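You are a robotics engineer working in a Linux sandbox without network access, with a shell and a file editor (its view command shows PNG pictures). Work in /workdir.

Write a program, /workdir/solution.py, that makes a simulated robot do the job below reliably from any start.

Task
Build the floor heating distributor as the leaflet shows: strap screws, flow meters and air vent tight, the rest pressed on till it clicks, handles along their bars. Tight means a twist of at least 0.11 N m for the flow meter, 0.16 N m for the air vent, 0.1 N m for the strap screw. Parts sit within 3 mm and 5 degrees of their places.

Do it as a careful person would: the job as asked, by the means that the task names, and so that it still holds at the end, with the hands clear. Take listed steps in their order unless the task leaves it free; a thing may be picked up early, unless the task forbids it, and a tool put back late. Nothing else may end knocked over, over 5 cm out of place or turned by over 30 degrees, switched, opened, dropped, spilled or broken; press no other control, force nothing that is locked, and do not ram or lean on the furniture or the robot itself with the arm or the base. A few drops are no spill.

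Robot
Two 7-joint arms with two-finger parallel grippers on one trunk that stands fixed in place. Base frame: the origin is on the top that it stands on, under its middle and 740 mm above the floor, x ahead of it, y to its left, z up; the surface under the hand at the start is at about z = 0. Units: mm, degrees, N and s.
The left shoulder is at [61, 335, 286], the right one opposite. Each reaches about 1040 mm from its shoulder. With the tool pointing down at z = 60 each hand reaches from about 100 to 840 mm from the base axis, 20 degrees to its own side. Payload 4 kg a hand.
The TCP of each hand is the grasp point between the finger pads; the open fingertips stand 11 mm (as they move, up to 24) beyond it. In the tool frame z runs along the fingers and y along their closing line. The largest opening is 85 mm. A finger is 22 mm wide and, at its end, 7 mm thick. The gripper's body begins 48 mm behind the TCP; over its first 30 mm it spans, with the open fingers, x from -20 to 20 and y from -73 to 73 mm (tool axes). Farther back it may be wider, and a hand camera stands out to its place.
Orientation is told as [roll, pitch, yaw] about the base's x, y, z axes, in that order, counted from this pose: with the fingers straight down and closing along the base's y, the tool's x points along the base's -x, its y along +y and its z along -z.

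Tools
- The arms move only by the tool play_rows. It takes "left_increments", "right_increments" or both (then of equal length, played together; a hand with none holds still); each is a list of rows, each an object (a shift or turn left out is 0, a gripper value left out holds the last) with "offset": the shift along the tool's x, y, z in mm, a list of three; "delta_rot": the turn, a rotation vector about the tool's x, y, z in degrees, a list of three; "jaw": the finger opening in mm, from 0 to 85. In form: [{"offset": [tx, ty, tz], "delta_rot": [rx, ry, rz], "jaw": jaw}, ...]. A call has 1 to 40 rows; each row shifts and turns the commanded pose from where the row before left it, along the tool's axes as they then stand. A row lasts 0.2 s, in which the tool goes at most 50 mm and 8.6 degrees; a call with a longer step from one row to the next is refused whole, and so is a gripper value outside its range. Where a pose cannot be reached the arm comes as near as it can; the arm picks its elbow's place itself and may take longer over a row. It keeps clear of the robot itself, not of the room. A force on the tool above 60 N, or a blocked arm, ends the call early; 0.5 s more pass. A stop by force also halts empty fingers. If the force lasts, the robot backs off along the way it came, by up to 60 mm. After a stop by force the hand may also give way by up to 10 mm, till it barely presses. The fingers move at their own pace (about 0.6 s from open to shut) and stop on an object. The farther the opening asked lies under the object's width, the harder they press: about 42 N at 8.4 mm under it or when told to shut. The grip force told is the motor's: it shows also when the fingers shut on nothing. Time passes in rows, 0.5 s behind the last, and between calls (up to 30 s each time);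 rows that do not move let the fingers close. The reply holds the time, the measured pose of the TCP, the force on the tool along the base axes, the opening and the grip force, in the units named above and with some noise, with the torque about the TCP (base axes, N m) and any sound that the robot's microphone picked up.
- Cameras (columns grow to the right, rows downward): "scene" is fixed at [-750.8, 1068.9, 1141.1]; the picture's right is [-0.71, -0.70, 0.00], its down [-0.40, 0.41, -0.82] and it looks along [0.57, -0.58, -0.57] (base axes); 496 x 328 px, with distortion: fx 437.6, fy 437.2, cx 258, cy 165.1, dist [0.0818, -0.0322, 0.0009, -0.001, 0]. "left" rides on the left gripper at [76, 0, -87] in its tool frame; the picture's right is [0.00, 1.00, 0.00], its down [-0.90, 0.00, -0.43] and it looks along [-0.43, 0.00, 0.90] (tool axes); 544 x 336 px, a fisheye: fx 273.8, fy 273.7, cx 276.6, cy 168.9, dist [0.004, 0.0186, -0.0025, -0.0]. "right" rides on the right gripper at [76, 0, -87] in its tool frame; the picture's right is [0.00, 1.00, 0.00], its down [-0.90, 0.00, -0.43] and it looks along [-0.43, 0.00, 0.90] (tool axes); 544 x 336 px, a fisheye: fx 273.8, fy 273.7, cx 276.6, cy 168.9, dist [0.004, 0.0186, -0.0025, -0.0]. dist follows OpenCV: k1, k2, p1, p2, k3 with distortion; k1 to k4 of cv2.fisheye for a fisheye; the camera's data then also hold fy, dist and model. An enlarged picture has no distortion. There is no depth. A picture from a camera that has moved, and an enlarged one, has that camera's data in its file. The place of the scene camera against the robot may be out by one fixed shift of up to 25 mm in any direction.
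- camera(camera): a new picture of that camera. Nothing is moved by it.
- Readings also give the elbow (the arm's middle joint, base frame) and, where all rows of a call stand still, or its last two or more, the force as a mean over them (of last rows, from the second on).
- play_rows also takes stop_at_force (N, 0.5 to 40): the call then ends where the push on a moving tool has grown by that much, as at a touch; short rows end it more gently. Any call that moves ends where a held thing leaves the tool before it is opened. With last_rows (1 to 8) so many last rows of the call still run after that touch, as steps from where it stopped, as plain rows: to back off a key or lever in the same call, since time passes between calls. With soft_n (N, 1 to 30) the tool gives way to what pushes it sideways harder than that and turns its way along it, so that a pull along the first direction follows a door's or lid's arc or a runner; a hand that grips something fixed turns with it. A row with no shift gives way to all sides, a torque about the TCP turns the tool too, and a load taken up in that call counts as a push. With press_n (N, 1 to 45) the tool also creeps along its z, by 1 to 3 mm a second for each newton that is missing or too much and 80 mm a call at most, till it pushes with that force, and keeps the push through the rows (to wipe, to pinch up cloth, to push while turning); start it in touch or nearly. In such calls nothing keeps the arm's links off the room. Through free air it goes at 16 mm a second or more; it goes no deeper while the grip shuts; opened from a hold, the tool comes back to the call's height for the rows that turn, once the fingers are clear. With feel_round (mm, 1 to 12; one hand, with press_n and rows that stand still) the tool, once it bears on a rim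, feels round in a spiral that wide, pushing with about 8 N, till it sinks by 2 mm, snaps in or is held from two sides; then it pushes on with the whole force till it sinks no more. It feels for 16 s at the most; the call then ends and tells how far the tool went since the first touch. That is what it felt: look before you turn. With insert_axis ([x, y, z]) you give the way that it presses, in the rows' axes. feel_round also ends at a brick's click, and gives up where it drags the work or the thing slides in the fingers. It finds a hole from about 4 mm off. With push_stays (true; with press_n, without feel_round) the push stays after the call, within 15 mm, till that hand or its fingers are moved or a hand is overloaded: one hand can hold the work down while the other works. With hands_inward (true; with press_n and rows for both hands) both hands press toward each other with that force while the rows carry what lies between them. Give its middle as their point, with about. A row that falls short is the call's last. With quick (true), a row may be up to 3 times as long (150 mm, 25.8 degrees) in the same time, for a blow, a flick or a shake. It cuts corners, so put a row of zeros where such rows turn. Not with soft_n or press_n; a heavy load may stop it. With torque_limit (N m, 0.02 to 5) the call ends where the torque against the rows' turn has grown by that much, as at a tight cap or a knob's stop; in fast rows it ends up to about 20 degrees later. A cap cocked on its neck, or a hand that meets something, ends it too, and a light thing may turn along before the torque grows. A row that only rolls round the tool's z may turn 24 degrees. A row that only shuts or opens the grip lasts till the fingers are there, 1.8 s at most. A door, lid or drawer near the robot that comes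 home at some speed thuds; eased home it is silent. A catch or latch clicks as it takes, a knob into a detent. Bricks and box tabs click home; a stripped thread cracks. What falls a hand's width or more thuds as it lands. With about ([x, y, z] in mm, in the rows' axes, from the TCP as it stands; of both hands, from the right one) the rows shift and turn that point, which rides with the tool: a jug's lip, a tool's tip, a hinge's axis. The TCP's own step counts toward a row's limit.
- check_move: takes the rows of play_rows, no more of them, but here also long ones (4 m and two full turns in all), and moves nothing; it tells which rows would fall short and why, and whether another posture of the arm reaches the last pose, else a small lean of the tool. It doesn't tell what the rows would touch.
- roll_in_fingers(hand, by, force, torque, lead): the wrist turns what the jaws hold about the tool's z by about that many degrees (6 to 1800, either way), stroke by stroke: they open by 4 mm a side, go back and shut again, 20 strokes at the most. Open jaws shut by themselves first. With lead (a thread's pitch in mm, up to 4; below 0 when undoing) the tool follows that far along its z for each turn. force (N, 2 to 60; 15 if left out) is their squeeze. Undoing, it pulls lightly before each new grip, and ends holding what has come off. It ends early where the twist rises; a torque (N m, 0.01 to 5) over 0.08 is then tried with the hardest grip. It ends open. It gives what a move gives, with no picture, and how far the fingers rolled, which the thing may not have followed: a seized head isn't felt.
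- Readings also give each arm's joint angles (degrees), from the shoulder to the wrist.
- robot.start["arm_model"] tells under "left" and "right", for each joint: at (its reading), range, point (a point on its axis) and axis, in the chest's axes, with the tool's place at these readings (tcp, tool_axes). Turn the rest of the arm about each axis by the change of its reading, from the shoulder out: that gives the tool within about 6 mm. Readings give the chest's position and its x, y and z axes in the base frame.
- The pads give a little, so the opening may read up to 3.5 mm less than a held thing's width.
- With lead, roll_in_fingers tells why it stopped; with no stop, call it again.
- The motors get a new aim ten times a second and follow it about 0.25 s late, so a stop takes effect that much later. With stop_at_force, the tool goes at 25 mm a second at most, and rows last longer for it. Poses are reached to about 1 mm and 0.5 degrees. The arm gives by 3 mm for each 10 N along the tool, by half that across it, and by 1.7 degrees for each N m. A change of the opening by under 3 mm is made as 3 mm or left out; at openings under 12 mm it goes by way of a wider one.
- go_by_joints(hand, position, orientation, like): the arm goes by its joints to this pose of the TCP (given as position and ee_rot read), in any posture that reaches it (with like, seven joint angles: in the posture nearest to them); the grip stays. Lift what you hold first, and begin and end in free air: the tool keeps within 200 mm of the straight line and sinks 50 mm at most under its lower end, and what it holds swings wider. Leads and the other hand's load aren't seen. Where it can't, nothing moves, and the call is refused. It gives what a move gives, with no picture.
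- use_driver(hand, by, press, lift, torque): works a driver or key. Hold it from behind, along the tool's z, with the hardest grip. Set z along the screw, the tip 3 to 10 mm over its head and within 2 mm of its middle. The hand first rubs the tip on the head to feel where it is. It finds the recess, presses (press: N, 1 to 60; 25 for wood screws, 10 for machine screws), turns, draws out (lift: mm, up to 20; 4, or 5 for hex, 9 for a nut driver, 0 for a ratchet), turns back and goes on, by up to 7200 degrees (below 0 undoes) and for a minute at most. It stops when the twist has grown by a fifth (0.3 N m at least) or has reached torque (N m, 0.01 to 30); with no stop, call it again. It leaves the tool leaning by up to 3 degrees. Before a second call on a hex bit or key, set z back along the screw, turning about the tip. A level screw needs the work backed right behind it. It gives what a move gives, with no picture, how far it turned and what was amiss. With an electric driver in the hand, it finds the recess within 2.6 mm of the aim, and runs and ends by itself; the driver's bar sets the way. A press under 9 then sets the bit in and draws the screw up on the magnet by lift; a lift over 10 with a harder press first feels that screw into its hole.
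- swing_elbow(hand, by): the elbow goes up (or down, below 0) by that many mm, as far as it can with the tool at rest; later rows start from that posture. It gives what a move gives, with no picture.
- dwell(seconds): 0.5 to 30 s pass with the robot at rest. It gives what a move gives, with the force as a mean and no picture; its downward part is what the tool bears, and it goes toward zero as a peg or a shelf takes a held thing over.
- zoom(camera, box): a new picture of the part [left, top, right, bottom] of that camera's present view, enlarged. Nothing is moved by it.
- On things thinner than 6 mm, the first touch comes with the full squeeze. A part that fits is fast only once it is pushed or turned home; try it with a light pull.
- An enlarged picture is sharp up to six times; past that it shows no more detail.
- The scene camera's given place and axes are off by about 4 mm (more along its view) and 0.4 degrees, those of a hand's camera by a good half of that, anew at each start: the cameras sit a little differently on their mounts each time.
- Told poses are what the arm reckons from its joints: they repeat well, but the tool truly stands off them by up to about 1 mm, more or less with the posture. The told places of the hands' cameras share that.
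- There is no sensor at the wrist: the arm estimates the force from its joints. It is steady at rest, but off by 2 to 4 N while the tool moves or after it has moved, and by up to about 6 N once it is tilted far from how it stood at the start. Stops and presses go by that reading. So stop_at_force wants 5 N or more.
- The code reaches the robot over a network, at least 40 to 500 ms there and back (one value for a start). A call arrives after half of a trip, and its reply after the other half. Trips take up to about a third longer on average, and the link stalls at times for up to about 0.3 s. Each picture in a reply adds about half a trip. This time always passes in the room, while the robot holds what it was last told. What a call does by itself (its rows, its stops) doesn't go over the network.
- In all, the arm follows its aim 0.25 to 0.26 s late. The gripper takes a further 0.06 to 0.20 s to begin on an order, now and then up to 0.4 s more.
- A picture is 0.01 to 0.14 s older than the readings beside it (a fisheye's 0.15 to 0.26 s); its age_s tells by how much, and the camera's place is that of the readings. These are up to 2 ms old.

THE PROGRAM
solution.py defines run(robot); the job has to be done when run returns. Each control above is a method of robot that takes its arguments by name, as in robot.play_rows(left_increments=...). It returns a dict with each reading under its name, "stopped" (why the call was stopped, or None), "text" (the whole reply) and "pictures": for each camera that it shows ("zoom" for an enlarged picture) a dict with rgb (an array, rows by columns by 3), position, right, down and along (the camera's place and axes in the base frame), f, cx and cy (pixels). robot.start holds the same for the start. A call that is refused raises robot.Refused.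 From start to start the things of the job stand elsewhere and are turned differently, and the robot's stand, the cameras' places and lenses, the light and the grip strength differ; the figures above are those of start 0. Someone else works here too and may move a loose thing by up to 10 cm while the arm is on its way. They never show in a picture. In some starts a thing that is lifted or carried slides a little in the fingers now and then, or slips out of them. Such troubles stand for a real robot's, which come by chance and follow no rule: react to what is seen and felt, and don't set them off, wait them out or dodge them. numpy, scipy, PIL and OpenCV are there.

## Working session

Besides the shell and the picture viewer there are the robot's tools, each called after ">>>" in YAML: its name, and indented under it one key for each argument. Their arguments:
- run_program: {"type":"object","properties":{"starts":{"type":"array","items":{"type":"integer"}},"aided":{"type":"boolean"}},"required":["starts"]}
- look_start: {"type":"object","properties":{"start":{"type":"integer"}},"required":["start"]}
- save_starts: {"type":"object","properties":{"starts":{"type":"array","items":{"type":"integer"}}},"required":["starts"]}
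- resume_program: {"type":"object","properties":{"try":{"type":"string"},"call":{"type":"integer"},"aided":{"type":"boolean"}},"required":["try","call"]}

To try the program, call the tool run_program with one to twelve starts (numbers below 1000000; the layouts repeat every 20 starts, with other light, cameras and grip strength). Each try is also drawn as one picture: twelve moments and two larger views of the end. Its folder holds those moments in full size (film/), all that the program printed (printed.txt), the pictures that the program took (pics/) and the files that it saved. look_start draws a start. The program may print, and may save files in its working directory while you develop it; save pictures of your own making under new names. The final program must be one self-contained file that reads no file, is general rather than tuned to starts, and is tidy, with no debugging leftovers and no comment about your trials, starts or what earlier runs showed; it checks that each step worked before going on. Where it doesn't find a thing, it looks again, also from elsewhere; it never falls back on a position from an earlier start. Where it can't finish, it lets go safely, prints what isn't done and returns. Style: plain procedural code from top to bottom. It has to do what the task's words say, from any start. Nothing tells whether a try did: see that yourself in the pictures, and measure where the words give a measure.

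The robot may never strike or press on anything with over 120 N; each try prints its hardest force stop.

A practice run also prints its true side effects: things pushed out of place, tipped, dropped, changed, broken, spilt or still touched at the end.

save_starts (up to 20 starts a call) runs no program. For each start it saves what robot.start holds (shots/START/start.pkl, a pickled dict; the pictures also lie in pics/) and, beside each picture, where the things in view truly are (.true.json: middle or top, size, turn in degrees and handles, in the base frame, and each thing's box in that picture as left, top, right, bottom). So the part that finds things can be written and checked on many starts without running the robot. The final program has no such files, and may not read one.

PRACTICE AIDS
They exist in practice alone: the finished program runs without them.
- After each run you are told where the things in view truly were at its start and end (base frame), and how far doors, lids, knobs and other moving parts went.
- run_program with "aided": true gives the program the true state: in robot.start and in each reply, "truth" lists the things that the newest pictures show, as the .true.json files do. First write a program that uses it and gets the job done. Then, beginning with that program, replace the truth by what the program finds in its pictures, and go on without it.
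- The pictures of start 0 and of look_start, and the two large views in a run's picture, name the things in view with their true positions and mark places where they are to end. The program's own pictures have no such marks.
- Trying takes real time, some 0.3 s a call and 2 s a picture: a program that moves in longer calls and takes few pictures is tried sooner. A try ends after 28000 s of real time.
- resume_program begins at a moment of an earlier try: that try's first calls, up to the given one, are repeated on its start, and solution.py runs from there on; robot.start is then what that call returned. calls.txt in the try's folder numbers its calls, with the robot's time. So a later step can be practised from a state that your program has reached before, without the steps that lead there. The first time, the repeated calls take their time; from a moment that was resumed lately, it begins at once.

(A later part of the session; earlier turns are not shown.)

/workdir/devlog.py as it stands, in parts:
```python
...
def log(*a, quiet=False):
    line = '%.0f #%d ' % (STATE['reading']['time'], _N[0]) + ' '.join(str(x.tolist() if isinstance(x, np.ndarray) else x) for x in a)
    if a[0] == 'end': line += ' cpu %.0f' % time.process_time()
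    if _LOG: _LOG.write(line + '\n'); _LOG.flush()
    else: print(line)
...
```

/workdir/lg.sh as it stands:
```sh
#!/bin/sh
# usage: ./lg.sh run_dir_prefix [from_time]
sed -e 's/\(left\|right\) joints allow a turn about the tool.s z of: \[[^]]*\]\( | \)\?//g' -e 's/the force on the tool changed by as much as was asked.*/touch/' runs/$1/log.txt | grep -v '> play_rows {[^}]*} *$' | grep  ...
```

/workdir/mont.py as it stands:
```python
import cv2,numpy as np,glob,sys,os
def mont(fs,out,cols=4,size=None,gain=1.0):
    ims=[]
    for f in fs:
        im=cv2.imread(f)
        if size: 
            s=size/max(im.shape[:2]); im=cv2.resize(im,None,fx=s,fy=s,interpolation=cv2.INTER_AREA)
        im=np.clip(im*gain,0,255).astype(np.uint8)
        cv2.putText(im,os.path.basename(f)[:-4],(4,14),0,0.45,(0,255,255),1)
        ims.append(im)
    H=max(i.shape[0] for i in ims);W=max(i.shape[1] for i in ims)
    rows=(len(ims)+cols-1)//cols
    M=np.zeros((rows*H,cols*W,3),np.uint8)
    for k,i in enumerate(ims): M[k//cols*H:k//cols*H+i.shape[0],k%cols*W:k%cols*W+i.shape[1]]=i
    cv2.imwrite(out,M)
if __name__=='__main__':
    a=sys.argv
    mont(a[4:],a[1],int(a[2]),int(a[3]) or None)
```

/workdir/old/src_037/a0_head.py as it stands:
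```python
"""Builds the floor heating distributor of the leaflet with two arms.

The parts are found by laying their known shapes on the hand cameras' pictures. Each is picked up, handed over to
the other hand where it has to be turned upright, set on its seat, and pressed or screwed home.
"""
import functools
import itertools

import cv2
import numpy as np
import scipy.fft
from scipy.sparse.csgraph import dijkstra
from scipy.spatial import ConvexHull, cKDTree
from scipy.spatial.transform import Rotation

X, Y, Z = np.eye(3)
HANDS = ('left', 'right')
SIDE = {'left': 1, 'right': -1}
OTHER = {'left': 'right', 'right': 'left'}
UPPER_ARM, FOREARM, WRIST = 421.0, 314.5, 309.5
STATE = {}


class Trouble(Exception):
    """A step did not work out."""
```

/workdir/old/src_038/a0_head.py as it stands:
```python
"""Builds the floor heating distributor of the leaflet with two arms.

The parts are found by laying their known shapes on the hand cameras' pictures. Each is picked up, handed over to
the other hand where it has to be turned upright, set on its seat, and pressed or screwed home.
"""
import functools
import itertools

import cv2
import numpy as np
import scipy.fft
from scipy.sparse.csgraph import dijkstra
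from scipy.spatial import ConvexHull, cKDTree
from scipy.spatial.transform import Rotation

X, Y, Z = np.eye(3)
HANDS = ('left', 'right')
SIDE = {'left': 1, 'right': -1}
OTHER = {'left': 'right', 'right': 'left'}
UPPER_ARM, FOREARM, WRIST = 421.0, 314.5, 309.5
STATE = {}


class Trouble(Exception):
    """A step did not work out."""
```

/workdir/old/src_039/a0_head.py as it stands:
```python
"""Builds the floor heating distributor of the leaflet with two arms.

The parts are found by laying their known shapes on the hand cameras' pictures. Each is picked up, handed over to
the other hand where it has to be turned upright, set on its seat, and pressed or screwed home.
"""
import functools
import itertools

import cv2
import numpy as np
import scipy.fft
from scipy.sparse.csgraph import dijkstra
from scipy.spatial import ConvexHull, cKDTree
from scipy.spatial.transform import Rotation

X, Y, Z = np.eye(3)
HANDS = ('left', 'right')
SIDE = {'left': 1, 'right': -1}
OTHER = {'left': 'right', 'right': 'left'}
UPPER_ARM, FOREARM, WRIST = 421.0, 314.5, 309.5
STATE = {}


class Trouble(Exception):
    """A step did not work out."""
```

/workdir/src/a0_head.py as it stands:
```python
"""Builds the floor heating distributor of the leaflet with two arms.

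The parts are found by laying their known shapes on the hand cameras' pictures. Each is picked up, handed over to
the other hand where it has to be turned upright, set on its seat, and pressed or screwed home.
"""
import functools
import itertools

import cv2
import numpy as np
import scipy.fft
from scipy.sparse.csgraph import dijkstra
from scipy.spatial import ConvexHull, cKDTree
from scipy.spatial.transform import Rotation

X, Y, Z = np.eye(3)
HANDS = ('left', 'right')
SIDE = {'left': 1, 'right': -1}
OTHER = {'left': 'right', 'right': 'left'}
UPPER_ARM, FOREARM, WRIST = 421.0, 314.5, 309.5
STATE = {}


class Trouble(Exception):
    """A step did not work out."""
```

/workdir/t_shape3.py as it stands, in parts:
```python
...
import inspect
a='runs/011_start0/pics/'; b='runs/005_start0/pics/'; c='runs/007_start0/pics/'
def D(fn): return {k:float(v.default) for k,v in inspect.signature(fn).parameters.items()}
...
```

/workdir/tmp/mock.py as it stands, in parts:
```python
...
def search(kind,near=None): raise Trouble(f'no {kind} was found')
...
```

```bash
cd /workdir; cat > tmp/rolls.py <<'EOF'
import re,sys,glob
for pat in sys.argv[1:]:
  for d in sorted(glob.glob(f'runs/{pat}_start*')):
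    out=[];cur=[]
    for l in open(d+'/log.txt'):
        if '> roll_in_fingers' in l:
            m=re.search(r'fingers rolled: ([-\d.]+)',l); t=re.search(r'at about ([\d.]+)',l)
            k='T' if 'asked for' in l else ('H'+t[1]) if 'too hard' in l else 'N' if 'nothing' in l else '?' if 'stopped' in l else ''
            cur.append(f"{float(m[1]):.0f}{k}" if m else '-'+k)
        m=re.search(r' top (screw|flow meter|air vent) ([-\d.]+)',l)
        if m: out.append(f"{m[1][0]}:{' '.join(cur)} ({m[2]})"); cur=[]
    print(d[5:],' | '.join(out))
EOF
python tmp/rolls.py 039; grep "> roll_in" runs/039_start6/log.txt | head -14 | cut -c1-420
```

```text
039_start11 s:720 440 720 124T 161T 1N (0.2) | s:342T 2T (0.4) | s:720 330 720 113N (0.8) | s:122T 22T (0.5) | f:720 346T 2T (0.2) | f:720 336T 2T (0.1) | f:720 331T 2T (0.2) | a:720 331T 1T (0.4)
039_start12 s:685 720 599T 2T (-0.9) | s:720 720 720 720 53T 2T (-0.1) | f:720 336T 2T (-0.0) | f:720 346T 2T (-0.1) | f:720 322T 2T (-0.9) | a:720 330T 1T (0.4)
039_start13 s:720 720 642T 141T 2T (-0.0) | s:495 570 580 286T 2T (0.2) | f:720 352T 2T (0.1) | f:720 352T 2T (-0.1) | f:720 345T 2T (-0.0) | a:720 322T 1T (-0.1)
039_start14 s:396 515 620 373T 2T (0.3) | s:524 560 720 203T 2H0.14 (0.2) | f:720 336T 2T (0.2) | f:720 332T 2T (1.3) | f:720 330T 2T (0.2) | a:720 356T 1T (0.1)
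039_start15 s:706 514 720 61T 2T (-0.2) | s:662 520 720 73T 2T (-0.2) | f:720 351T 2T (-0.3) | f:720 322T 2T (-0.1) | f:720 332T 1T (-0.3) | a:720 341T 1T (0.1)
039_start16 s:543 720 720 95T 22T (-0.0) | s:720 720 666T 2T (-0.0) | f:720 336T 2T (-0.1) | f:720 361T 2T (-0.2) | f:720 336T 2T (-0.1) | a:720 351T 2T (-0.3)
039_start17 s:720 373 720 223T 2T (0.2) | s:720 720 681 1N (2.6) | s:2T 46T 2T (0.1) | f:720 337T 2T (-0.1) | f:720 352T 2T (0.1) | f:720 352T 2T (0.2) | a:720 336T 2T (0.1)
039_start18 s:682 591 720 94T 44T 30T 2T (0.6) | s:547 487 630 317T 2T (-0.0) | f:720 352T 2T (0.5) | f:720 342T 2T (0.5) | f:720 346T 2T (0.1) | a:720 322T 1T (0.6)
039_start6 s:720 536 720 147T 2T (-0.4) | s:720 720 720 49T 1N (-0.3) | s:2T 42T 2T (-0.4) | f:720 322T 2T (-0.5) | f:720 322T 2T (-0.4) | f:720 342T 2T (-0.5) | a:720 342T 1T (-0.0)
039_start7 s:591 720 720 107T 22T (-0.0) | s:706 543 720 41T 11T (-0.0) | f:720 346T 2T (0.1) | f:720 332T 2T (-0.0) | f:720 346T 2T (-0.0) | a:720 312T 2T (0.3)
859 #456     > roll_in_fingers {'hand': 'right', 'by': 720, 'force': 30, 'lead': 0.05, 'torque': 0.15000000000000002} fingers rolled: 720.0 | strokes: 5
930 #460     > roll_in_fingers {'hand': 'right', 'by': 720, 'force': 30, 'lead': 0.05, 'torque': 0.15000000000000002} fingers rolled: 536.0 | strokes: 6
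995 #464     > roll_in_fingers {'hand': 'right', 'by': 720, 'force': 30, 'lead': 0.05, 'torque': 0.15000000000000002} fingers rolled: 720.0 | strokes: 5
1026 #468     > roll_in_fingers {'hand': 'right', 'by': 720, 'force': 30, 'lead': 0.05, 'torque': 0.15000000000000002} fingers rolled: 147.0 | strokes: 3 | stopped: the twist at the wrist rose to the torque asked for
1040 #472     > roll_in_fingers {'hand': 'right', 'by': 200, 'force': 30, 'lead': 0.05, 'torque': 0.15000000000000002} fingers rolled: 2.0 | strokes: 2 | stopped: the twist at the wrist rose to the torque asked for
1214 #539     > roll_in_fingers {'hand': 'right', 'by': 720, 'force': 30, 'lead': 0.05, 'torque': 0.15000000000000002} fingers rolled: 720.0 | strokes: 6
1291 #543     > roll_in_fingers {'hand': 'right', 'by': 720, 'force': 30, 'lead': 0.05, 'torque': 0.15000000000000002} fingers rolled: 720.0 | strokes: 9
1352 #547     > roll_in_fingers {'hand': 'right', 'by': 720, 'force': 30, 'lead': 0.05, 'torque': 0.15000000000000002} fingers rolled: 720.0 | strokes: 6
1371 #551     > roll_in_fingers {'hand': 'right', 'by': 720, 'force': 30, 'lead': 0.05, 'torque': 0.15000000000000002} fingers rolled: 49.0 | strokes: 2 | stopped: the twist at the wrist rose to the torque asked for
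1388 #555     > roll_in_fingers {'hand': 'right', 'by': 200, 'force': 30, 'lead': 0.05, 'torque': 0.15000000000000002} fingers rolled: 1.0 | strokes: 1 | stopped: the grip shut on nothing
1414 #567     > roll_in_fingers {'hand': 'right', 'by': 720, 'force': 30, 'lead': 0.05, 'torque': 0.15000000000000002} fingers rolled: 2.0 | strokes: 2 | stopped: the twist at the wrist rose to the torque asked for
1429 #569     > roll_in_fingers {'hand': 'right', 'by': 200, 'force': 30, 'lead': 0.05, 'torque': 0.15000000000000002} fingers rolled: 42.0 | strokes: 2 | stopped: the twist at the wrist rose to the torque asked for
1442 #571     > roll_in_fingers {'hand': 'right', 'by': 200, 'force': 30, 'lead': 0.05, 'torque': 0.15000000000000002} fingers rolled: 2.0 | strokes: 2 | stopped: the twist at the wrist rose to the torque asked for
1676 #676     > roll_in_fingers {'hand': 'right', 'by': 720, 'force': 30, 'lead': 0.05, 'torque': 0.165} fingers rolled: 720.0 | strokes: 5
```

```bash
cd /workdir; for r in 003 004 005; do ls runs/${r}_start0/pics/*.png | wc -l; done; python mont.py tmp/m.png 8 190 $(ls runs/003_start0/pics/*.png runs/004_start0/pics/*.png | head -48); ls runs/003_start0/pics/*.png runs/004_start0/pics/*.png | head -48 | sed 's/runs\///; s/_start0\/pics//' | tr '\n' ' '
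```

```text
13
16
23
003/000_left.png 003/000_right.png 003/000_scene.png 003/002_right.png 003/003_zoom.png 003/004_zoom.png 003/005_zoom.png 003/006_zoom.png 003/007_zoom.png 003/008_zoom.png 003/009_zoom.png 003/010_zoom.png 003/011_zoom.png 004/000_left.png 004/000_right.png 004/000_scene.png 004/002_right.png 004/003_zoom.png 004/004_zoom.png 004/005_zoom.png 004/006_zoom.png 004/007_zoom.png 004/008_zoom.png 004/009_zoom.png 004/010_zoom.png 004/011_zoom.png 004/012_zoom.png 004/013_zoom.png 004/015_zoom.png 
```

View /workdir/tmp/m.png

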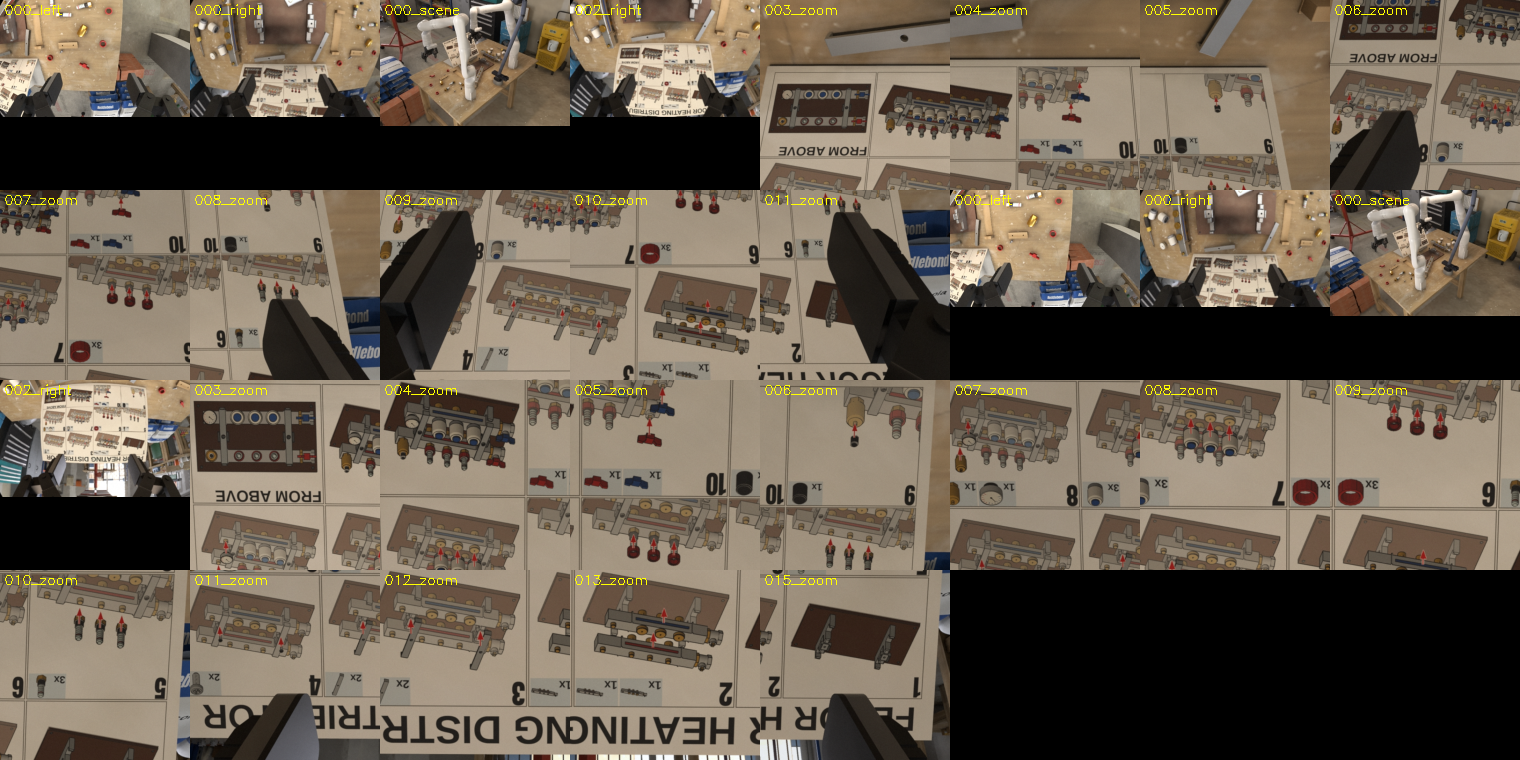

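```bash
cd /workdir; python - <<'EOF'
import cv2,numpy as np
ims=[cv2.rotate(cv2.imread(f'runs/004_start0/pics/{n}_zoom.png'),cv2.ROTATE_180) for n in ('011','012','003')]
cv2.imwrite('tmp/m.png',np.hstack(ims))
EOF
```

```text
(no output)
```

View /workdir/tmp/m.png

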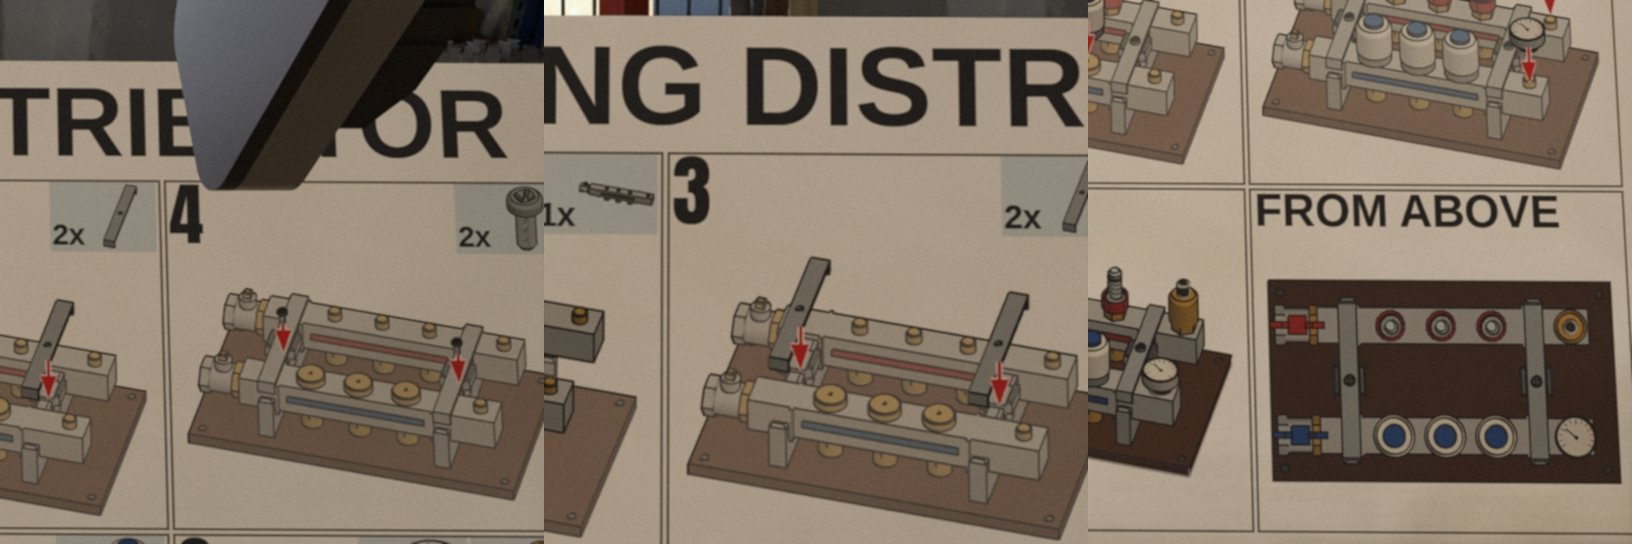

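```bash
cd /workdir; W=170 ./lg.sh 039_start15 250 900 | grep -v "  flat\|  host\|> "; grep survey runs/039_start15/log.txt | cut -c1-900
```

```text
289 #190 survey plate[321,160,40]0.65 leaflet[604,161,133]0.00 cradle[358,-74,15]0.00 cradle[357,388,15]0.00 driver[458,-346,14]0.72 returnbar[347,-74,41]0.64 flowbar[347
315 #196   measure return bar [346.1, -74.5, 41.1] 0.67 0.64 ERR [0, 0, -1] tilt 0/0
315 #196 pick return bar right [346.0, -75.0, 41.0] cost 0.1 tilt 0 True 0
320 #200   measure return bar [345.7, -74.5, 41.1] 0.58 0.59 ERR [0, 0, -1] tilt 0/0
326 #203   height return bar 1.3
333 #206   grip right 34.0 of 34
336 #209   hold return bar moved 2.2 edges 0.60 w 34.0 [0.4, -0.7, -1.6][0.0, 0.4, -0.0] ERR [0, 0, 0] tilt 0/0
348 #215   hold return bar moved 1.7 edges 0.66 w 34.0 [-0.5, -0.6, -0.2][-0.0, 0.3, 0.0] ERR [0, -1, 2] tilt 0/0
353 #219   down return bar [0.2, 0.3, 2.0]
368 #230   top return bar 0.0 force 45 snapped False
368 #230 done return bar
384 #238   measure flow bar [346.0, 395.9, 41.1] 0.73 0.58 ERR [0, 1, -1] tilt 0/0
384 #238 pick flow bar left [346.0, 396.0, 41.0] cost 0.0 tilt 0 True 0
389 #242   measure flow bar [346.0, 395.7, 41.1] 0.58 0.5 ERR [0, 1, -1] tilt 0/0
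395 #245   height flow bar 0.3
401 #248   grip left 34.0 of 34
404 #251   hold flow bar moved 2.4 edges 0.41 w 34.0 [-1.4, -0.3, -0.7][-0.0, -2.1, -0.0] ERR [0, -1, 0] tilt 0/0
411 #256   hold flow bar moved 3.4 edges 0.44 w 34.0 [-1.3, 0.0, -2.1][0.0, -1.3, -0.0] ERR [0, -1, -1] tilt 0/0
411 #256   both flow bar [-0.5, 0.5, -3.4][-0.0, -0.9, -0.0] 0.47 0.4 1 ERR [0, 0, 2] tilt 1/0
419 #262   down flow bar [-0.2, 0.4, 1.8]
432 #271   top flow bar -1.3 force 45 snapped False
432 #271 done flow bar
439 #275   measure strap [548.7, 460.0, 7.5] 0.95 0.95 ERR [1, 0, -1] tilt 0/0
439 #275 pick strap left [549.0, 460.0, 7.0] cost 0.0 tilt 0 True 0
444 #279   measure strap [547.6, 459.9, 7.5] 0.91 0.84 ERR [0, 0, -1] tilt 0/0
450 #282   height strap -1.4
456 #285   grip left 18.1 of 18
458 #288   hold strap moved 1.7 edges 0.79 w 18.1 [-0.5, -0.2, -1.2][0.0, 0.8, -0.0] ERR [0, 0, -2] tilt 0/0
467 #293   hold strap moved 0.6 edges 0.62 w 18.1 [0.2, -0.2, 0.5][0.0, 0.4, 0.0] ERR [-1, 0, 0] tilt 0/0
474 #297   hook -2.6 [4.1, 0.1, -2.0] [-1.4, -67.1, 2.1]
477 #299   down strap [-0.2, -0.0, 0.4]
489 #308   top strap -1.1 force 45 snapped False
489 #308 done strap
504 #316   measure strap [368.7, -28.7, 7.5] 0.96 0.98 ERR [1, 0, -1] tilt 0/0
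504 #316 trouble there is no room to take the strap
518 #324   measure strap [368.9, -28.8, 7.5] 0.87 0.79 ERR [1, 0, -1] tilt 0/0
518 #324 pick strap right [369.0, -29.0, 7.0] cost 5.8 tilt 15 False 1
536 #331   measure strap [368.8, -28.6, 7.5] 0.87 0.8 ERR [1, 0, -1] tilt 0/0
536 #331 trouble the strap lies otherwise than thought
572 #346   measure strap [368.8, -28.4, 7.5] 0.87 0.92 ERR [1, 1, -1] tilt 0/0
572 #346 trouble there is no room to take the strap
589 #355   measure strap [368.6, -28.4, 7.5] 0.91 0.89 ERR [1, 1, -1] tilt 0/0
589 #355 trouble there is no room to take the strap
605 #364   measure strap [368.6, -28.7, 7.5] 0.87 0.89 ERR [1, 0, -1] tilt 0/0
605 #364 trouble there is no room to take the strap
618 #372   measure strap [368.7, -29.0, 7.5] 0.85 0.8 ERR [1, 0, -1] tilt 0/0
618 #372 pick strap right [369.0, -29.0, 7.0] cost 5.7 tilt 15 False 1
632 #379   measure strap [368.7, -28.9, 7.5] 0.89 0.86 ERR [1, 0, -1] tilt 0/0
638 #382   height strap -0.4
638 #382 trouble the strap lies otherwise than thought
659 #392   measure strap [368.3, -28.6, 7.5] 0.82 0.75 ERR [0, 0, -1] tilt 0/0
659 #392 trouble there is no room to take the strap
698 #407   measure strap [368.7, -28.5, 7.5] 0.86 0.92 ERR [1, 1, -1] tilt 0/0
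698 #407 trouble there is no room to take the strap
712 #415   measure strap [368.8, -28.5, 7.5] 0.91 0.88 ERR [1, 1, -1] tilt 0/0
712 #415 trouble there is no room to take the strap
729 #424   measure strap [368.4, -28.7, 7.5] 0.88 0.88 ERR [0, 0, -1] tilt 0/0
729 #424 trouble there is no room to take the strap
742 #432   measure strap [368.4, -29.0, 7.5] 0.88 0.89 ERR [0, 0, -1] tilt 0/0
742 #432 pick strap right [368.0, -29.0, 7.0] cost 5.5 tilt 15 False 1
754 #438   measure strap [368.5, -29.0, 7.5] 0.92 0.91 ERR [0, 0, -1] tilt 0/0
761 #441   height strap -0.2
766 #444   grip right 18.1 of 18
769 #447   hold strap moved 0.9 edges 0.88 w 18.1 [0.1, -0.2, -1.1][-0.0, -0.0, 0.0] ERR [1, 0, 0] tilt 0/0
769 #447 aside strap [310.0, -140.0, 35.0]
792 #460   measure strap [340.4, -139.2, 7.5] 0.85 0.83 ERR [0, 0, -1] tilt 0/0
792 #460 pick strap right [340.0, -139.0, 7.0] cost 0.1 tilt 0 True 0
800 #465   measure strap [340.2, -139.1, 7.5] 0.89 0.84 ERR [0, 0, -1] tilt 0/0
806 #468   height strap -0.2
812 #471   grip right 18.1 of 18
815 #474   hold strap moved 1.6 edges 0.75 w 18.1 [-0.6, -0.6, 0.0][0.0, 1.1, 0.0] ERR [1, 0, 0] tilt 0/0
828 #480   hold strap moved 1.1 edges 0.55 w 18.1 [0.0, 0.4, -1.4][-0.0, 0.1, 0.0] ERR [0, 0, 0] tilt 0/0
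835 #484   hook -2.4 [-4.8, -3.8, -0.4] [-2.0, -67.3, 2.1]
838 #486   down strap [0.5, 0.2, 0.7]
853 #498   top strap -0.5 force 45 snapped False
853 #498 done strap
873 #507   measure screw [281.1, 502.9, 4.6] 0.63 0.49 ERR [0, 0, 1] tilt 79/79
873 #507 pick screw left [281.0, 503.0, 5.0] cost 1.3 tilt 0 True 1
885 #513   measure screw [281.1, 502.9, 4.6] 0.54 0.57 ERR [0, 0, 1] tilt 79/79
892 #516   grip left 4.8 of 5
894 #519   hold screw moved 0.7 edges 0.38 w 4.8 [0.2, -0.0, -0.8][-0.0, -4.0, -0.0] ERR [0, 0, -1] tilt 79/82
289 #190 survey plate[321,160,40]0.65 leaflet[604,161,133]0.00 cradle[358,-74,15]0.00 cradle[357,388,15]0.00 driver[458,-346,14]0.72 returnbar[347,-74,41]0.64 flowbar[347,396,41]0.64 strap[550,460,7]0.95 strap[369,-28,7]0.94 block[451,546,8]0.91 actuator[100,-148,20]0.88 redhandle[275,673,11]0.87 actuator[132,131,20]0.84 actuator[392,-209,20]0.82 lockring[196,225,8]0.79 flowmeter[352,515,10]0.76 lockring[456,670,8]0.75 lockring[542,620,8]0.74 bluehandle[259,-197,10]0.73 airvent[117,480,16]0.72 thermometer[107,60,13]0.71 flowmeter[506,562,10]0.70 flowmeter[537,404,10]0.69 cap[77,612,7]0.65 screw[251,578,5]0.56 screw[283,503,5]0.54
```

```bash
cd /workdir; ls runs/039_start15/d03[0-9]*strap*; python mont.py tmp/m.png 3 520 runs/039_start15/d0316*strap* runs/039_start15/d0346*strap* runs/039_start15/d0438*strap*; tail -25 dv2.py | cut -c1-260
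```

```text
runs/039_start15/d0316_017_m_strap.jpg
runs/039_start15/d0324_018_m_strap.jpg
runs/039_start15/d0331_019_m_strap.jpg
runs/039_start15/d0346_020_m_strap.jpg
runs/039_start15/d0355_021_m_strap.jpg
runs/039_start15/d0364_022_m_strap.jpg
runs/039_start15/d0372_023_m_strap.jpg
runs/039_start15/d0379_024_m_strap.jpg
runs/039_start15/d0392_025_m_strap.jpg
            if kind not in SHAPES or any(o[0]==kind and np.linalg.norm(np.subtract(o[2]['centre'],t['centre']))<3 for o in out): continue
            c=corners_of(SHAPES[kind]); mid=(c.min(0)+c.max(0))/2
            if 'bar' in kind: mid=np.array([-9.3,0,-3]); R=turn(Z,t['yaw'])@turn(X,t['tilt'])
            else: R=turn(Z,t['yaw'])@turn(Y,t['tilt'])
            out.append((kind,shift(*t['centre'])@R@shift(*-mid),t))
    return out
def log(*a,quiet=False): print(*a)
def draw(*a): pass
def offline(k):
    start=pickle.load(open(f'shots/{k}/start.pkl','rb'))
    STATE.update(reading=dict(start), chest=np.array(start['chest position']), model={}, aim={}, snaps=0, lost=[], misses=[], troubles=0,held=dict.fromkeys(HANDS), mount={h: np.eye(4) for h in HANDS})
    for hand in HANDS:
        model = {name: np.array(value, float) for name, value in start['arm_model'][hand].items()}
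        model.update(axis=unit(model['axis']), tool=frame(model['tcp'], *model['tool_axes'][:0:-1]))
        STATE['model'][hand], STATE['aim'][hand] = model, tool_of(hand)
def inject(hand): return None
def keep_case(*a,**k): pass
def off_truth(p): return ''
def change_of(part, pose, tool):
    return str((inverse(tool)[:3, :3] @ apply(pose - part['pose'], MIDDLES[part['kind']])).round(1).tolist()) + str(rotvec(inverse(tool) @ pose @ inverse(part['pose']) @ tool).round(1).tolist())
def case(f):
    c=pickle.load(open(f,'rb'))
    for v in c['views']:
        v['rgb']=cv2.imdecode(v.pop('jpg'),1); h,w=v['rgb'].shape[:2]; v['free']=np.unpackbits(v['free'])[:h*w].reshape(h,w)
    return c
```

View /workdir/tmp/m.png

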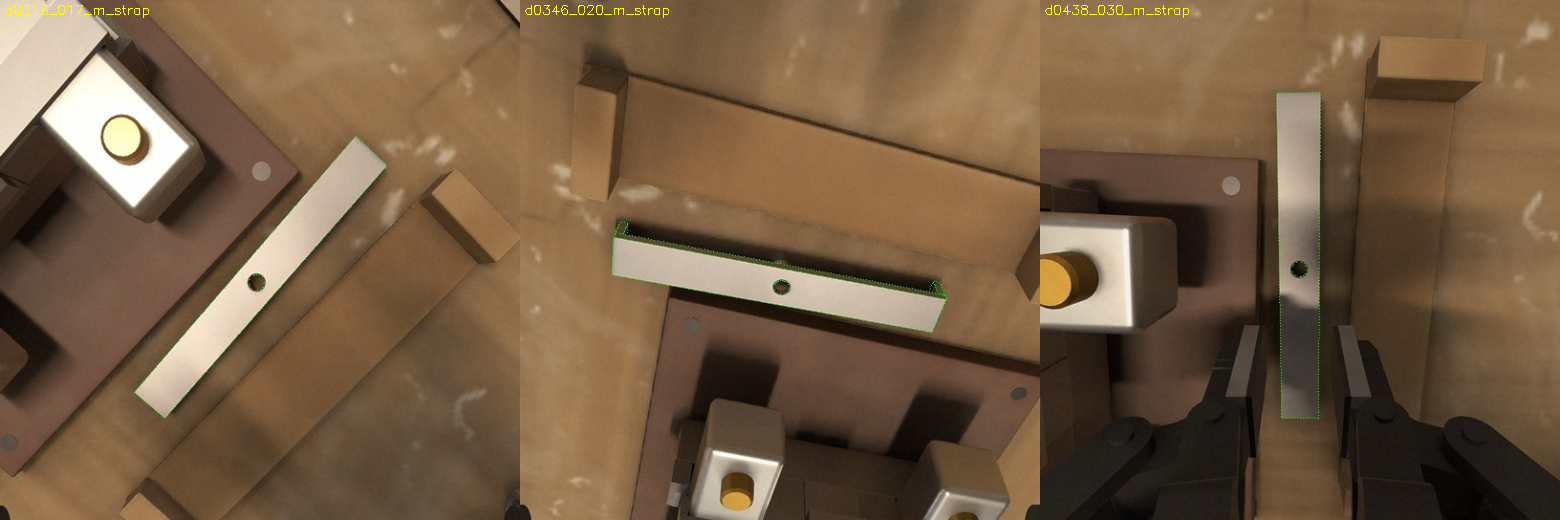

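```bash
cd /workdir; cat > tmp/tr.sh <<'EOF'
#!/bin/sh
# context of troubles: tr.sh rundir before after
W=${W:-150} ./lg.sh $1 | grep -v "  flat\|  host\|> \|  roll" | grep -B${2:-2} -A${3:-6} "trouble" | sed 's/, /,/g'
EOF
chmod +x tmp/tr.sh; for s in 11 12 13 7; do echo "== $s"; tmp/tr.sh 039_start$s 2 4; done
```

```text
== 11
1110 #480   hold screw moved 0.8 edges 0.74 w 10.6 [-0.8,0.1,-0.2][0.0,0.2,-0.0] 
1110 #480 aside screw [160.0,71.0,27.0]
1115 #483 trouble the right hand was stopped (right hand): the held thing left the tool; the commanded pose is now the measured one
1152 #498   sweep screw 2 [149.0,183.0,10.0]0.47
1221 #548   sweep screw 12 [149.0,183.0,10.0]0.47 [149.0,183.0,10.0]0.47
1294 #608   sweep screw 16 [149.0,183.0,10.0]0.47 [149.0,183.0,10.0]0.47
1371 #659   sweep screw 12 [149.0,183.0,10.0]0.47 [149.0,183.0,10.0]0.47 [149.0,183.0,10.0]0.49
--
1790 #766   measure flow meter [293.3,206.5,11.1] 0.79 0.69 ERR [1,-1,1] tilt 95/95
1796 #769   grip right 22.8 of 25
1799 #772 trouble the flow meter has slipped
1822 #783   measure flow meter [292.9,202.8,10.7] 0.75 0.63 ERR [0,0,1] tilt 96/95
1822 #783 pick flow meter left [293.0,203.0,11.0] cost 1.4 tilt 0 True 1
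1835 #789   measure flow meter [292.8,202.9,10.7] 0.75 0.63 ERR [0,0,1] tilt 96/95
1841 #792   grip left 22.8 of 25
--
3337 #1479   measure red handle [182.9,351.1,10.5] 0.86 0.74 ERR [1,0,-1] tilt 0/0
3343 #1482   grip right 6.1 of 6
3347 #1485 trouble the red handle has slipped
3381 #1500   measure red handle [187.2,347.6,10.5] 0.83 0.66 ERR [0,0,-1] tilt 0/0
3381 #1500 pick red handle left [187.0,348.0,10.0] cost 3.7 tilt 42 False 2
3386 #1504   measure red handle [187.1,347.7,10.5] 0.8 0.58 ERR [0,0,-1] tilt 0/0
3393 #1507   grip left 53.6 of 53
== 12
1118 #453   hold screw moved 2.7 edges 0.50 w 19.8 [-0.7,-2.5,-0.2][0.0,-0.1,0.0] ERR [-1,1,0] tilt 79/78
1132 #459   both screw [-0.9,-2.5,0.0][1.7,-11.3,-0.0] 0.53 0.48 1 ERR [-4,1,-1] tilt 78/78
1151 #466 trouble the screw has slipped
1173 #477   measure screw [599.0,137.9,4.6] 0.56 0.47 ERR [0,1,1] tilt 79/79
1184 #480 pick screw right [599.0,138.0,5.0] cost 5.0 tilt 15 False 0
1201 #488   measure screw [598.9,137.9,4.6] 0.43 0.39 ERR [0,1,1] tilt 79/79
1208 #491   grip right 10.2 of 10.5
== 13
2545 #904   hold actuator moved 1.1 edges 0.70 w 40.0 [0.2,0.2,-1.2][0.0,-0.4,0.0] ERR [0,1,0] tilt 90/90
2545 #904 handover actuator [329.0,298.0,132.0]
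2549 #906 trouble the left hand was stopped (left hand): the held thing left the tool; the commanded pose is now the measured one
2587 #920   sweep actuator 2 [202.0,-212.0,20.0]0.84
2587 #920 found actuator [202.0,-212.0,20.0] [-1.0,0.0,0.0] ERR [-1,0,0] tilt 90/90
2629 #934   measure actuator [202.3,-212.1,20.0] 0.83 0.79 ERR [-1,0,0] tilt 90/90
2629 #934 pick actuator right [202.0,-212.0,20.0] cost 10.4 tilt 52 True 1
== 7
996 #438   measure screw [146.7,196.4,4.6] 0.51 0.52 
1003 #441   grip right 4.5 of 5
1006 #444 trouble the screw has slipped
1031 #455   measure screw [148.7,199.5,4.6] 0.14 0.07 
1031 #455 trouble the screw is not where it was
1074 #470   sweep screw 2 [153.0,187.0,5.0]0.57
1074 #470 found screw [153.0,187.0,5.0] [-1.0,0.0,0.2] 
1115 #486   measure screw [153.0,186.4,4.6] 0.56 0.47 
1115 #486 pick screw right [153.0,186.0,5.0] cost 0.3 tilt 0 True 1
--
2754 #1138   hold air vent moved 1.0 edges 0.77 w 31.7 [-0.1,-0.0,-0.4][0.0,0.9,-0.0] 
2754 #1138 handover air vent [330.0,185.0,122.0]
2756 #1140 trouble the right hand was stopped (right hand): the held thing left the tool; the commanded pose is now the measured one
2797 #1156   sweep air vent 2 [116.0,194.0,16.0]0.65
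2797 #1156 found air vent [116.0,194.0,16.0] [-1.0,0.0,0.0] 
2822 #1167   measure air vent [116.3,192.6,16.2] 0.78 0.52 
2822 #1167 pick air vent right [116.0,193.0,16.0] cost 0.3 tilt 0 True 2
```

```bash
cd /workdir; for s in 14 16 17; do echo "== $s"; tmp/tr.sh 039_start$s 3 4; done; grep -h "  down\|  felt\|  pushed" runs/039_start*/log.txt | python -c "
import sys,re,collections,numpy as np
D=collections.defaultdict(list)
for l in sys.stdin:
    m=re.search(r'  (down|felt|pushed) (.*) \[(.*)\]',l); D[m[2],m[1]].append(eval(m[3]))
for k in sorted(D):
    a=np.array(D[k]); print(k,len(a),'xy max %.1f'%np.hypot(*a[:,:2].T).max(),'z',np.percentile(a[:,2],[0,25,50,75,100]).round(1))
"; grep -h "  top " runs/039_start*/log.txt | python -c "
import sys,re,collections,numpy as np
D=collections.defaultdict(list)
for l in sys.stdin:
    m=re.search(r'  top (.*) ([-\d.]+) force (\d+) snapped (\w+)',l); D[m[1],m[3],m[4]].append(float(m[2]))
for k in sorted(D): print(k,len(D[k]),np.percentile(D[k],[0,50,100]).round(1))
"
```

```text
== 14
2515 #900   top actuator 0.6 force 0 snapped True
2515 #900 done actuator
2525 #906   measure actuator [388.2,-447.9,20.0] 0.06 0.01 
2525 #906 trouble the actuator is not where it was
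2540 #913   sweep actuator 2 [313.0,-531.0,20.0]0.88
2540 #913 found actuator [313.0,-531.0,20.0] [-1.0,0.0,0.0] ERR [0,-1,0] tilt 90/90
2552 #920   measure actuator [313.4,-530.7,20.0] 0.91 0.82 ERR [0,-1,0] tilt 90/90
2552 #920 pick actuator right [313.0,-531.0,20.0] cost 0.1 tilt 0 True 0
== 16
2951 #1142   measure cap [284.9,395.9,7.0] 0.89 0.86 
2951 #1142 pick cap left [285.0,396.0,7.0] cost 1.4 tilt 15 False 1
2964 #1148   measure cap [284.9,395.9,7.0] 0.19 0.28 
2964 #1148 trouble the cap has moved
2988 #1159   measure cap [287.4,395.4,7.0] 0.05 0.01 
2988 #1159 trouble the cap is not where it was
3034 #1175   sweep cap 2 [287.0,448.0,7.0]0.76
3034 #1175 found cap [287.0,448.0,7.0] [0.0,0.0,1.0] 
3075 #1189   measure cap [286.2,448.3,7.0] 0.46 0.84 
3075 #1189 pick cap left [286.0,448.0,7.0] cost 1.5 tilt 0 True 0
--
3198 #1262   measure red handle [51.0,231.7,10.5] 0.84 0.69 ERR [0,0,0] tilt 0/0
3198 #1262 pick red handle right [51.0,232.0,11.0] cost 1.8 tilt 15 False 0
3210 #1268   measure red handle [51.1,232.6,7.9] 0.82 0.68 ERR [0,1,-3] tilt 1/0
3210 #1268 trouble the red handle lies otherwise than thought
3229 #1279   measure red handle [51.1,231.9,10.5] 0.8 0.61 ERR [0,0,0] tilt 0/0
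3229 #1279 pick red handle right [51.0,232.0,11.0] cost 1.8 tilt 15 False 0
3237 #1284   measure red handle [51.0,232.1,10.5] 0.79 0.61 ERR [0,0,0] tilt 0/0
3244 #1287   grip right 17.9 of 18
== 17
951 #428   measure screw [378.0,253.7,4.6] 0.57 0.4 
951 #428 pick screw left [378.0,254.0,5.0] cost 0.4 tilt 0 False 2
960 #433   measure screw [378.0,253.6,4.6] 0.25 0.23 
960 #433 trouble the screw has moved
986 #446   measure screw [377.6,251.9,4.6] 0.4 0.36 
986 #446 trouble the screw is not where it was
1030 #462   sweep screw 2 [377.0,253.0,5.0]0.51
1125 #525   sweep screw 16 [377.0,253.0,5.0]0.51 [378.0,253.0,5.0]0.54
1290 #647   sweep screw 16 [377.0,253.0,5.0]0.51 [378.0,253.0,5.0]0.54 [378.0,254.0,5.0]0.54
1357 #695   sweep screw 12 [377.0,253.0,5.0]0.51 [378.0,253.0,5.0]0.54 [378.0,254.0,5.0]0.54
--
1381 #706   measure screw [378.2,252.5,4.6] 0.46 0.42 
1381 #706 pick screw left [378.0,252.0,5.0] cost 0.4 tilt 0 False 2
1392 #713   measure screw [378.2,252.7,4.6] 0.21 0.3 
1392 #713 trouble the screw has moved
1414 #725   measure screw [377.6,252.4,4.6] 0.59 0.48 
1414 #725 pick screw right [378.0,252.0,5.0] cost 2.1 tilt 0 False 2
1430 #733   measure screw [377.7,252.4,4.6] 0.52 0.49 
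1436 #736   grip right 20.4 of 20
('actuator', 'down') 30 xy max 0.8 z [1.3 1.7 1.8 1.9 6.4]
('actuator', 'felt') 5 xy max 1.1 z [1.7 1.8 1.9 2.  2. ]
('actuator', 'pushed') 30 xy max 1.9 z [0.  0.4 0.6 1.4 1.8]
('air vent', 'down') 10 xy max 1.1 z [-2.2 -1.7  1.3  1.6  4.6]
('air vent', 'felt') 2 xy max 1.1 z [-1.  -0.9 -0.8 -0.6 -0.5]
('blue handle', 'down') 10 xy max 0.9 z [-2.6 -1.8 -1.4  2.   3.4]
('blue handle', 'pushed') 10 xy max 1.1 z [-16.3  -4.1  -3.2  -2.8  -2.2]
('cap', 'down') 10 xy max 0.6 z [-1.8 -1.  -0.7 -0.1  0.1]
('cap', 'pushed') 10 xy max 1.2 z [-4.  -3.2 -2.4 -2.1 -1.6]
('flow bar', 'down') 10 xy max 0.6 z [-1.9  0.4  0.8 13.7 32.1]
('flow bar', 'felt') 3 xy max 2.4 z [-0.6 -0.1  0.3  0.6  1. ]
('flow meter', 'down') 30 xy max 1.2 z [-1.  -0.7 -0.2  0.6  3. ]
('flow meter', 'felt') 6 xy max 2.2 z [-1.1 -1.1 -0.9 -0.8 -0.6]
('lock ring', 'down') 30 xy max 0.6 z [-1.5 -1.1 -0.9 -0.8 17.4]
('lock ring', 'felt') 2 xy max 1.5 z [-1.3 -1.2 -1.2 -1.2 -1.1]
('lock ring', 'pushed') 30 xy max 1.7 z [-5.9 -3.2 -2.7 -1.3 -0.5]
('red handle', 'down') 10 xy max 0.8 z [-2.7 -1.9  1.   3.7  4.9]
('red handle', 'felt') 4 xy max 1.6 z [-2.6 -2.1 -1.6 -1.   0.3]
('red handle', 'pushed') 10 xy max 1.6 z [-18.6  -3.8  -2.8  -2.1  -1.4]
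('return bar', 'down') 10 xy max 0.9 z [ 1.2  1.4  1.7  1.8 29.7]
('return bar', 'felt') 1 xy max 0.6 z [1.9 1.9 1.9 1.9 1.9]
('screw', 'down') 20 xy max 1.4 z [-0.2  0.9  1.5  2.7  6.5]
('strap', 'down') 20 xy max 1.0 z [0.4 0.7 1.3 3.  5.3]
('strap', 'felt') 14 xy max 2.9 z [0.2 1.1 1.3 1.7 1.9]
('thermometer', 'down') 10 xy max 1.2 z [1.6 2.2 3.  3.5 3.6]
('thermometer', 'felt') 9 xy max 1.4 z [-0.4  0.2  1.   1.4  2. ]
('thermometer', 'pushed') 10 xy max 2.3 z [-5.5 -4.6 -2.6 -2.4 -1.3]
('actuator', '0', 'True') 20 [-0.6  0.2  1.4]
('actuator', '45', 'True') 11 [-0.7  0.1  1. ]
('air vent', '0', 'False') 10 [-0.3  0.1  0.6]
('blue handle', '0', 'True') 10 [-1.6 -0.7  1.3]
('cap', '0', 'True') 10 [-0.6  0.3  1.4]
('flow bar', '45', 'False') 10 [-1.4 -0.4  0.6]
('flow meter', '0', 'False') 30 [-0.9 -0.   1.3]
('lock ring', '0', 'True') 16 [-1.1 -0.2  1.6]
('lock ring', '45', 'True') 15 [-1.5 -0.7  0.4]
('red handle', '0', 'True') 7 [-1.8 -1.   5.3]
('red handle', '45', 'True') 4 [-2.2 -1.5 -0.5]
('return bar', '45', 'False') 10 [-0.5  0.   0.3]
('screw', '0', 'False') 24 [-0.9 -0.   2.6]
('strap', '45', 'False') 20 [-1.1 -0.3  0.1]
('thermometer', '0', 'True') 3 [-0.7 -0.3  0.2]
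('thermometer', '45', 'True') 7 [-1.  -0.8  0.5]
```

```bash
cd /workdir; python mont.py tmp/m.png 4 390 runs/039_start17/d0428*screw* runs/039_start17/d0433*screw* runs/039_start17/d0446*screw* runs/039_start17/d0713*screw* runs/039_start17/d0725*screw* runs/039_start12/d0488*screw* runs/039_start16/d1189*cap* runs/039_start16/d1268*; grep -h "measure screw" runs/039_start*/log.txt | awk '{print $8"/"$9}' | tr '\n' ' '; grep -h survey runs/039_start*/log.txt | grep -o "\(screw\|cap\)\[[^ ]*" | sed 's/\[.*\]/:/' | tr '\n' ' '
```

```text
0.59/0.55 0.55/0.61 0.6/0.55 0.51/0.48 0.66/0.76 0.54/0.73 0.59/0.5 0.51/0.4 0.63/0.45 0.6/0.45 0.56/0.47 0.43/0.39 0.62/0.47 0.61/0.51 0.67/0.51 0.57/0.55 0.58/0.5 0.51/0.54 0.6/0.56 0.59/0.59 0.65/0.47 0.49/0.55 0.58/0.42 0.51/0.41 0.55/0.42 0.55/0.47 0.63/0.49 0.54/0.57 0.54/0.39 0.48/0.44 0.56/0.48 0.55/0.5 0.68/0.5 0.5/0.56 0.57/0.37 0.57/0.41 0.57/0.4 0.25/0.23 0.4/0.36 0.46/0.42 0.21/0.3 0.59/0.48 0.52/0.49 0.48/0.44 0.43/0.48 0.61/0.59 0.49/0.64 0.59/0.43 0.66/0.51 0.56/0.6 0.55/0.65 0.58/0.5 0.54/0.56 0.55/0.48 0.53/0.54 0.62/0.46 0.52/0.54 0.54/0.5 0.51/0.52 0.14/0.07 0.56/0.47 0.49/0.51 cap:0.69 screw:0.55 screw:0.55 screw:0.59 screw:0.55 cap:0.52 cap:0.70 screw:0.60 screw:0.52 cap:0.75 screw:0.53 screw:0.52 cap:0.65 screw:0.56 screw:0.54 cap:0.66 screw:0.62 screw:0.57 cap:0.71 screw:0.53 screw:0.46 cap:0.80 screw:0.59 screw:0.57 cap:0.75 screw:0.61 screw:0.56 cap:0.70 screw:0.60 screw:0.58 
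```

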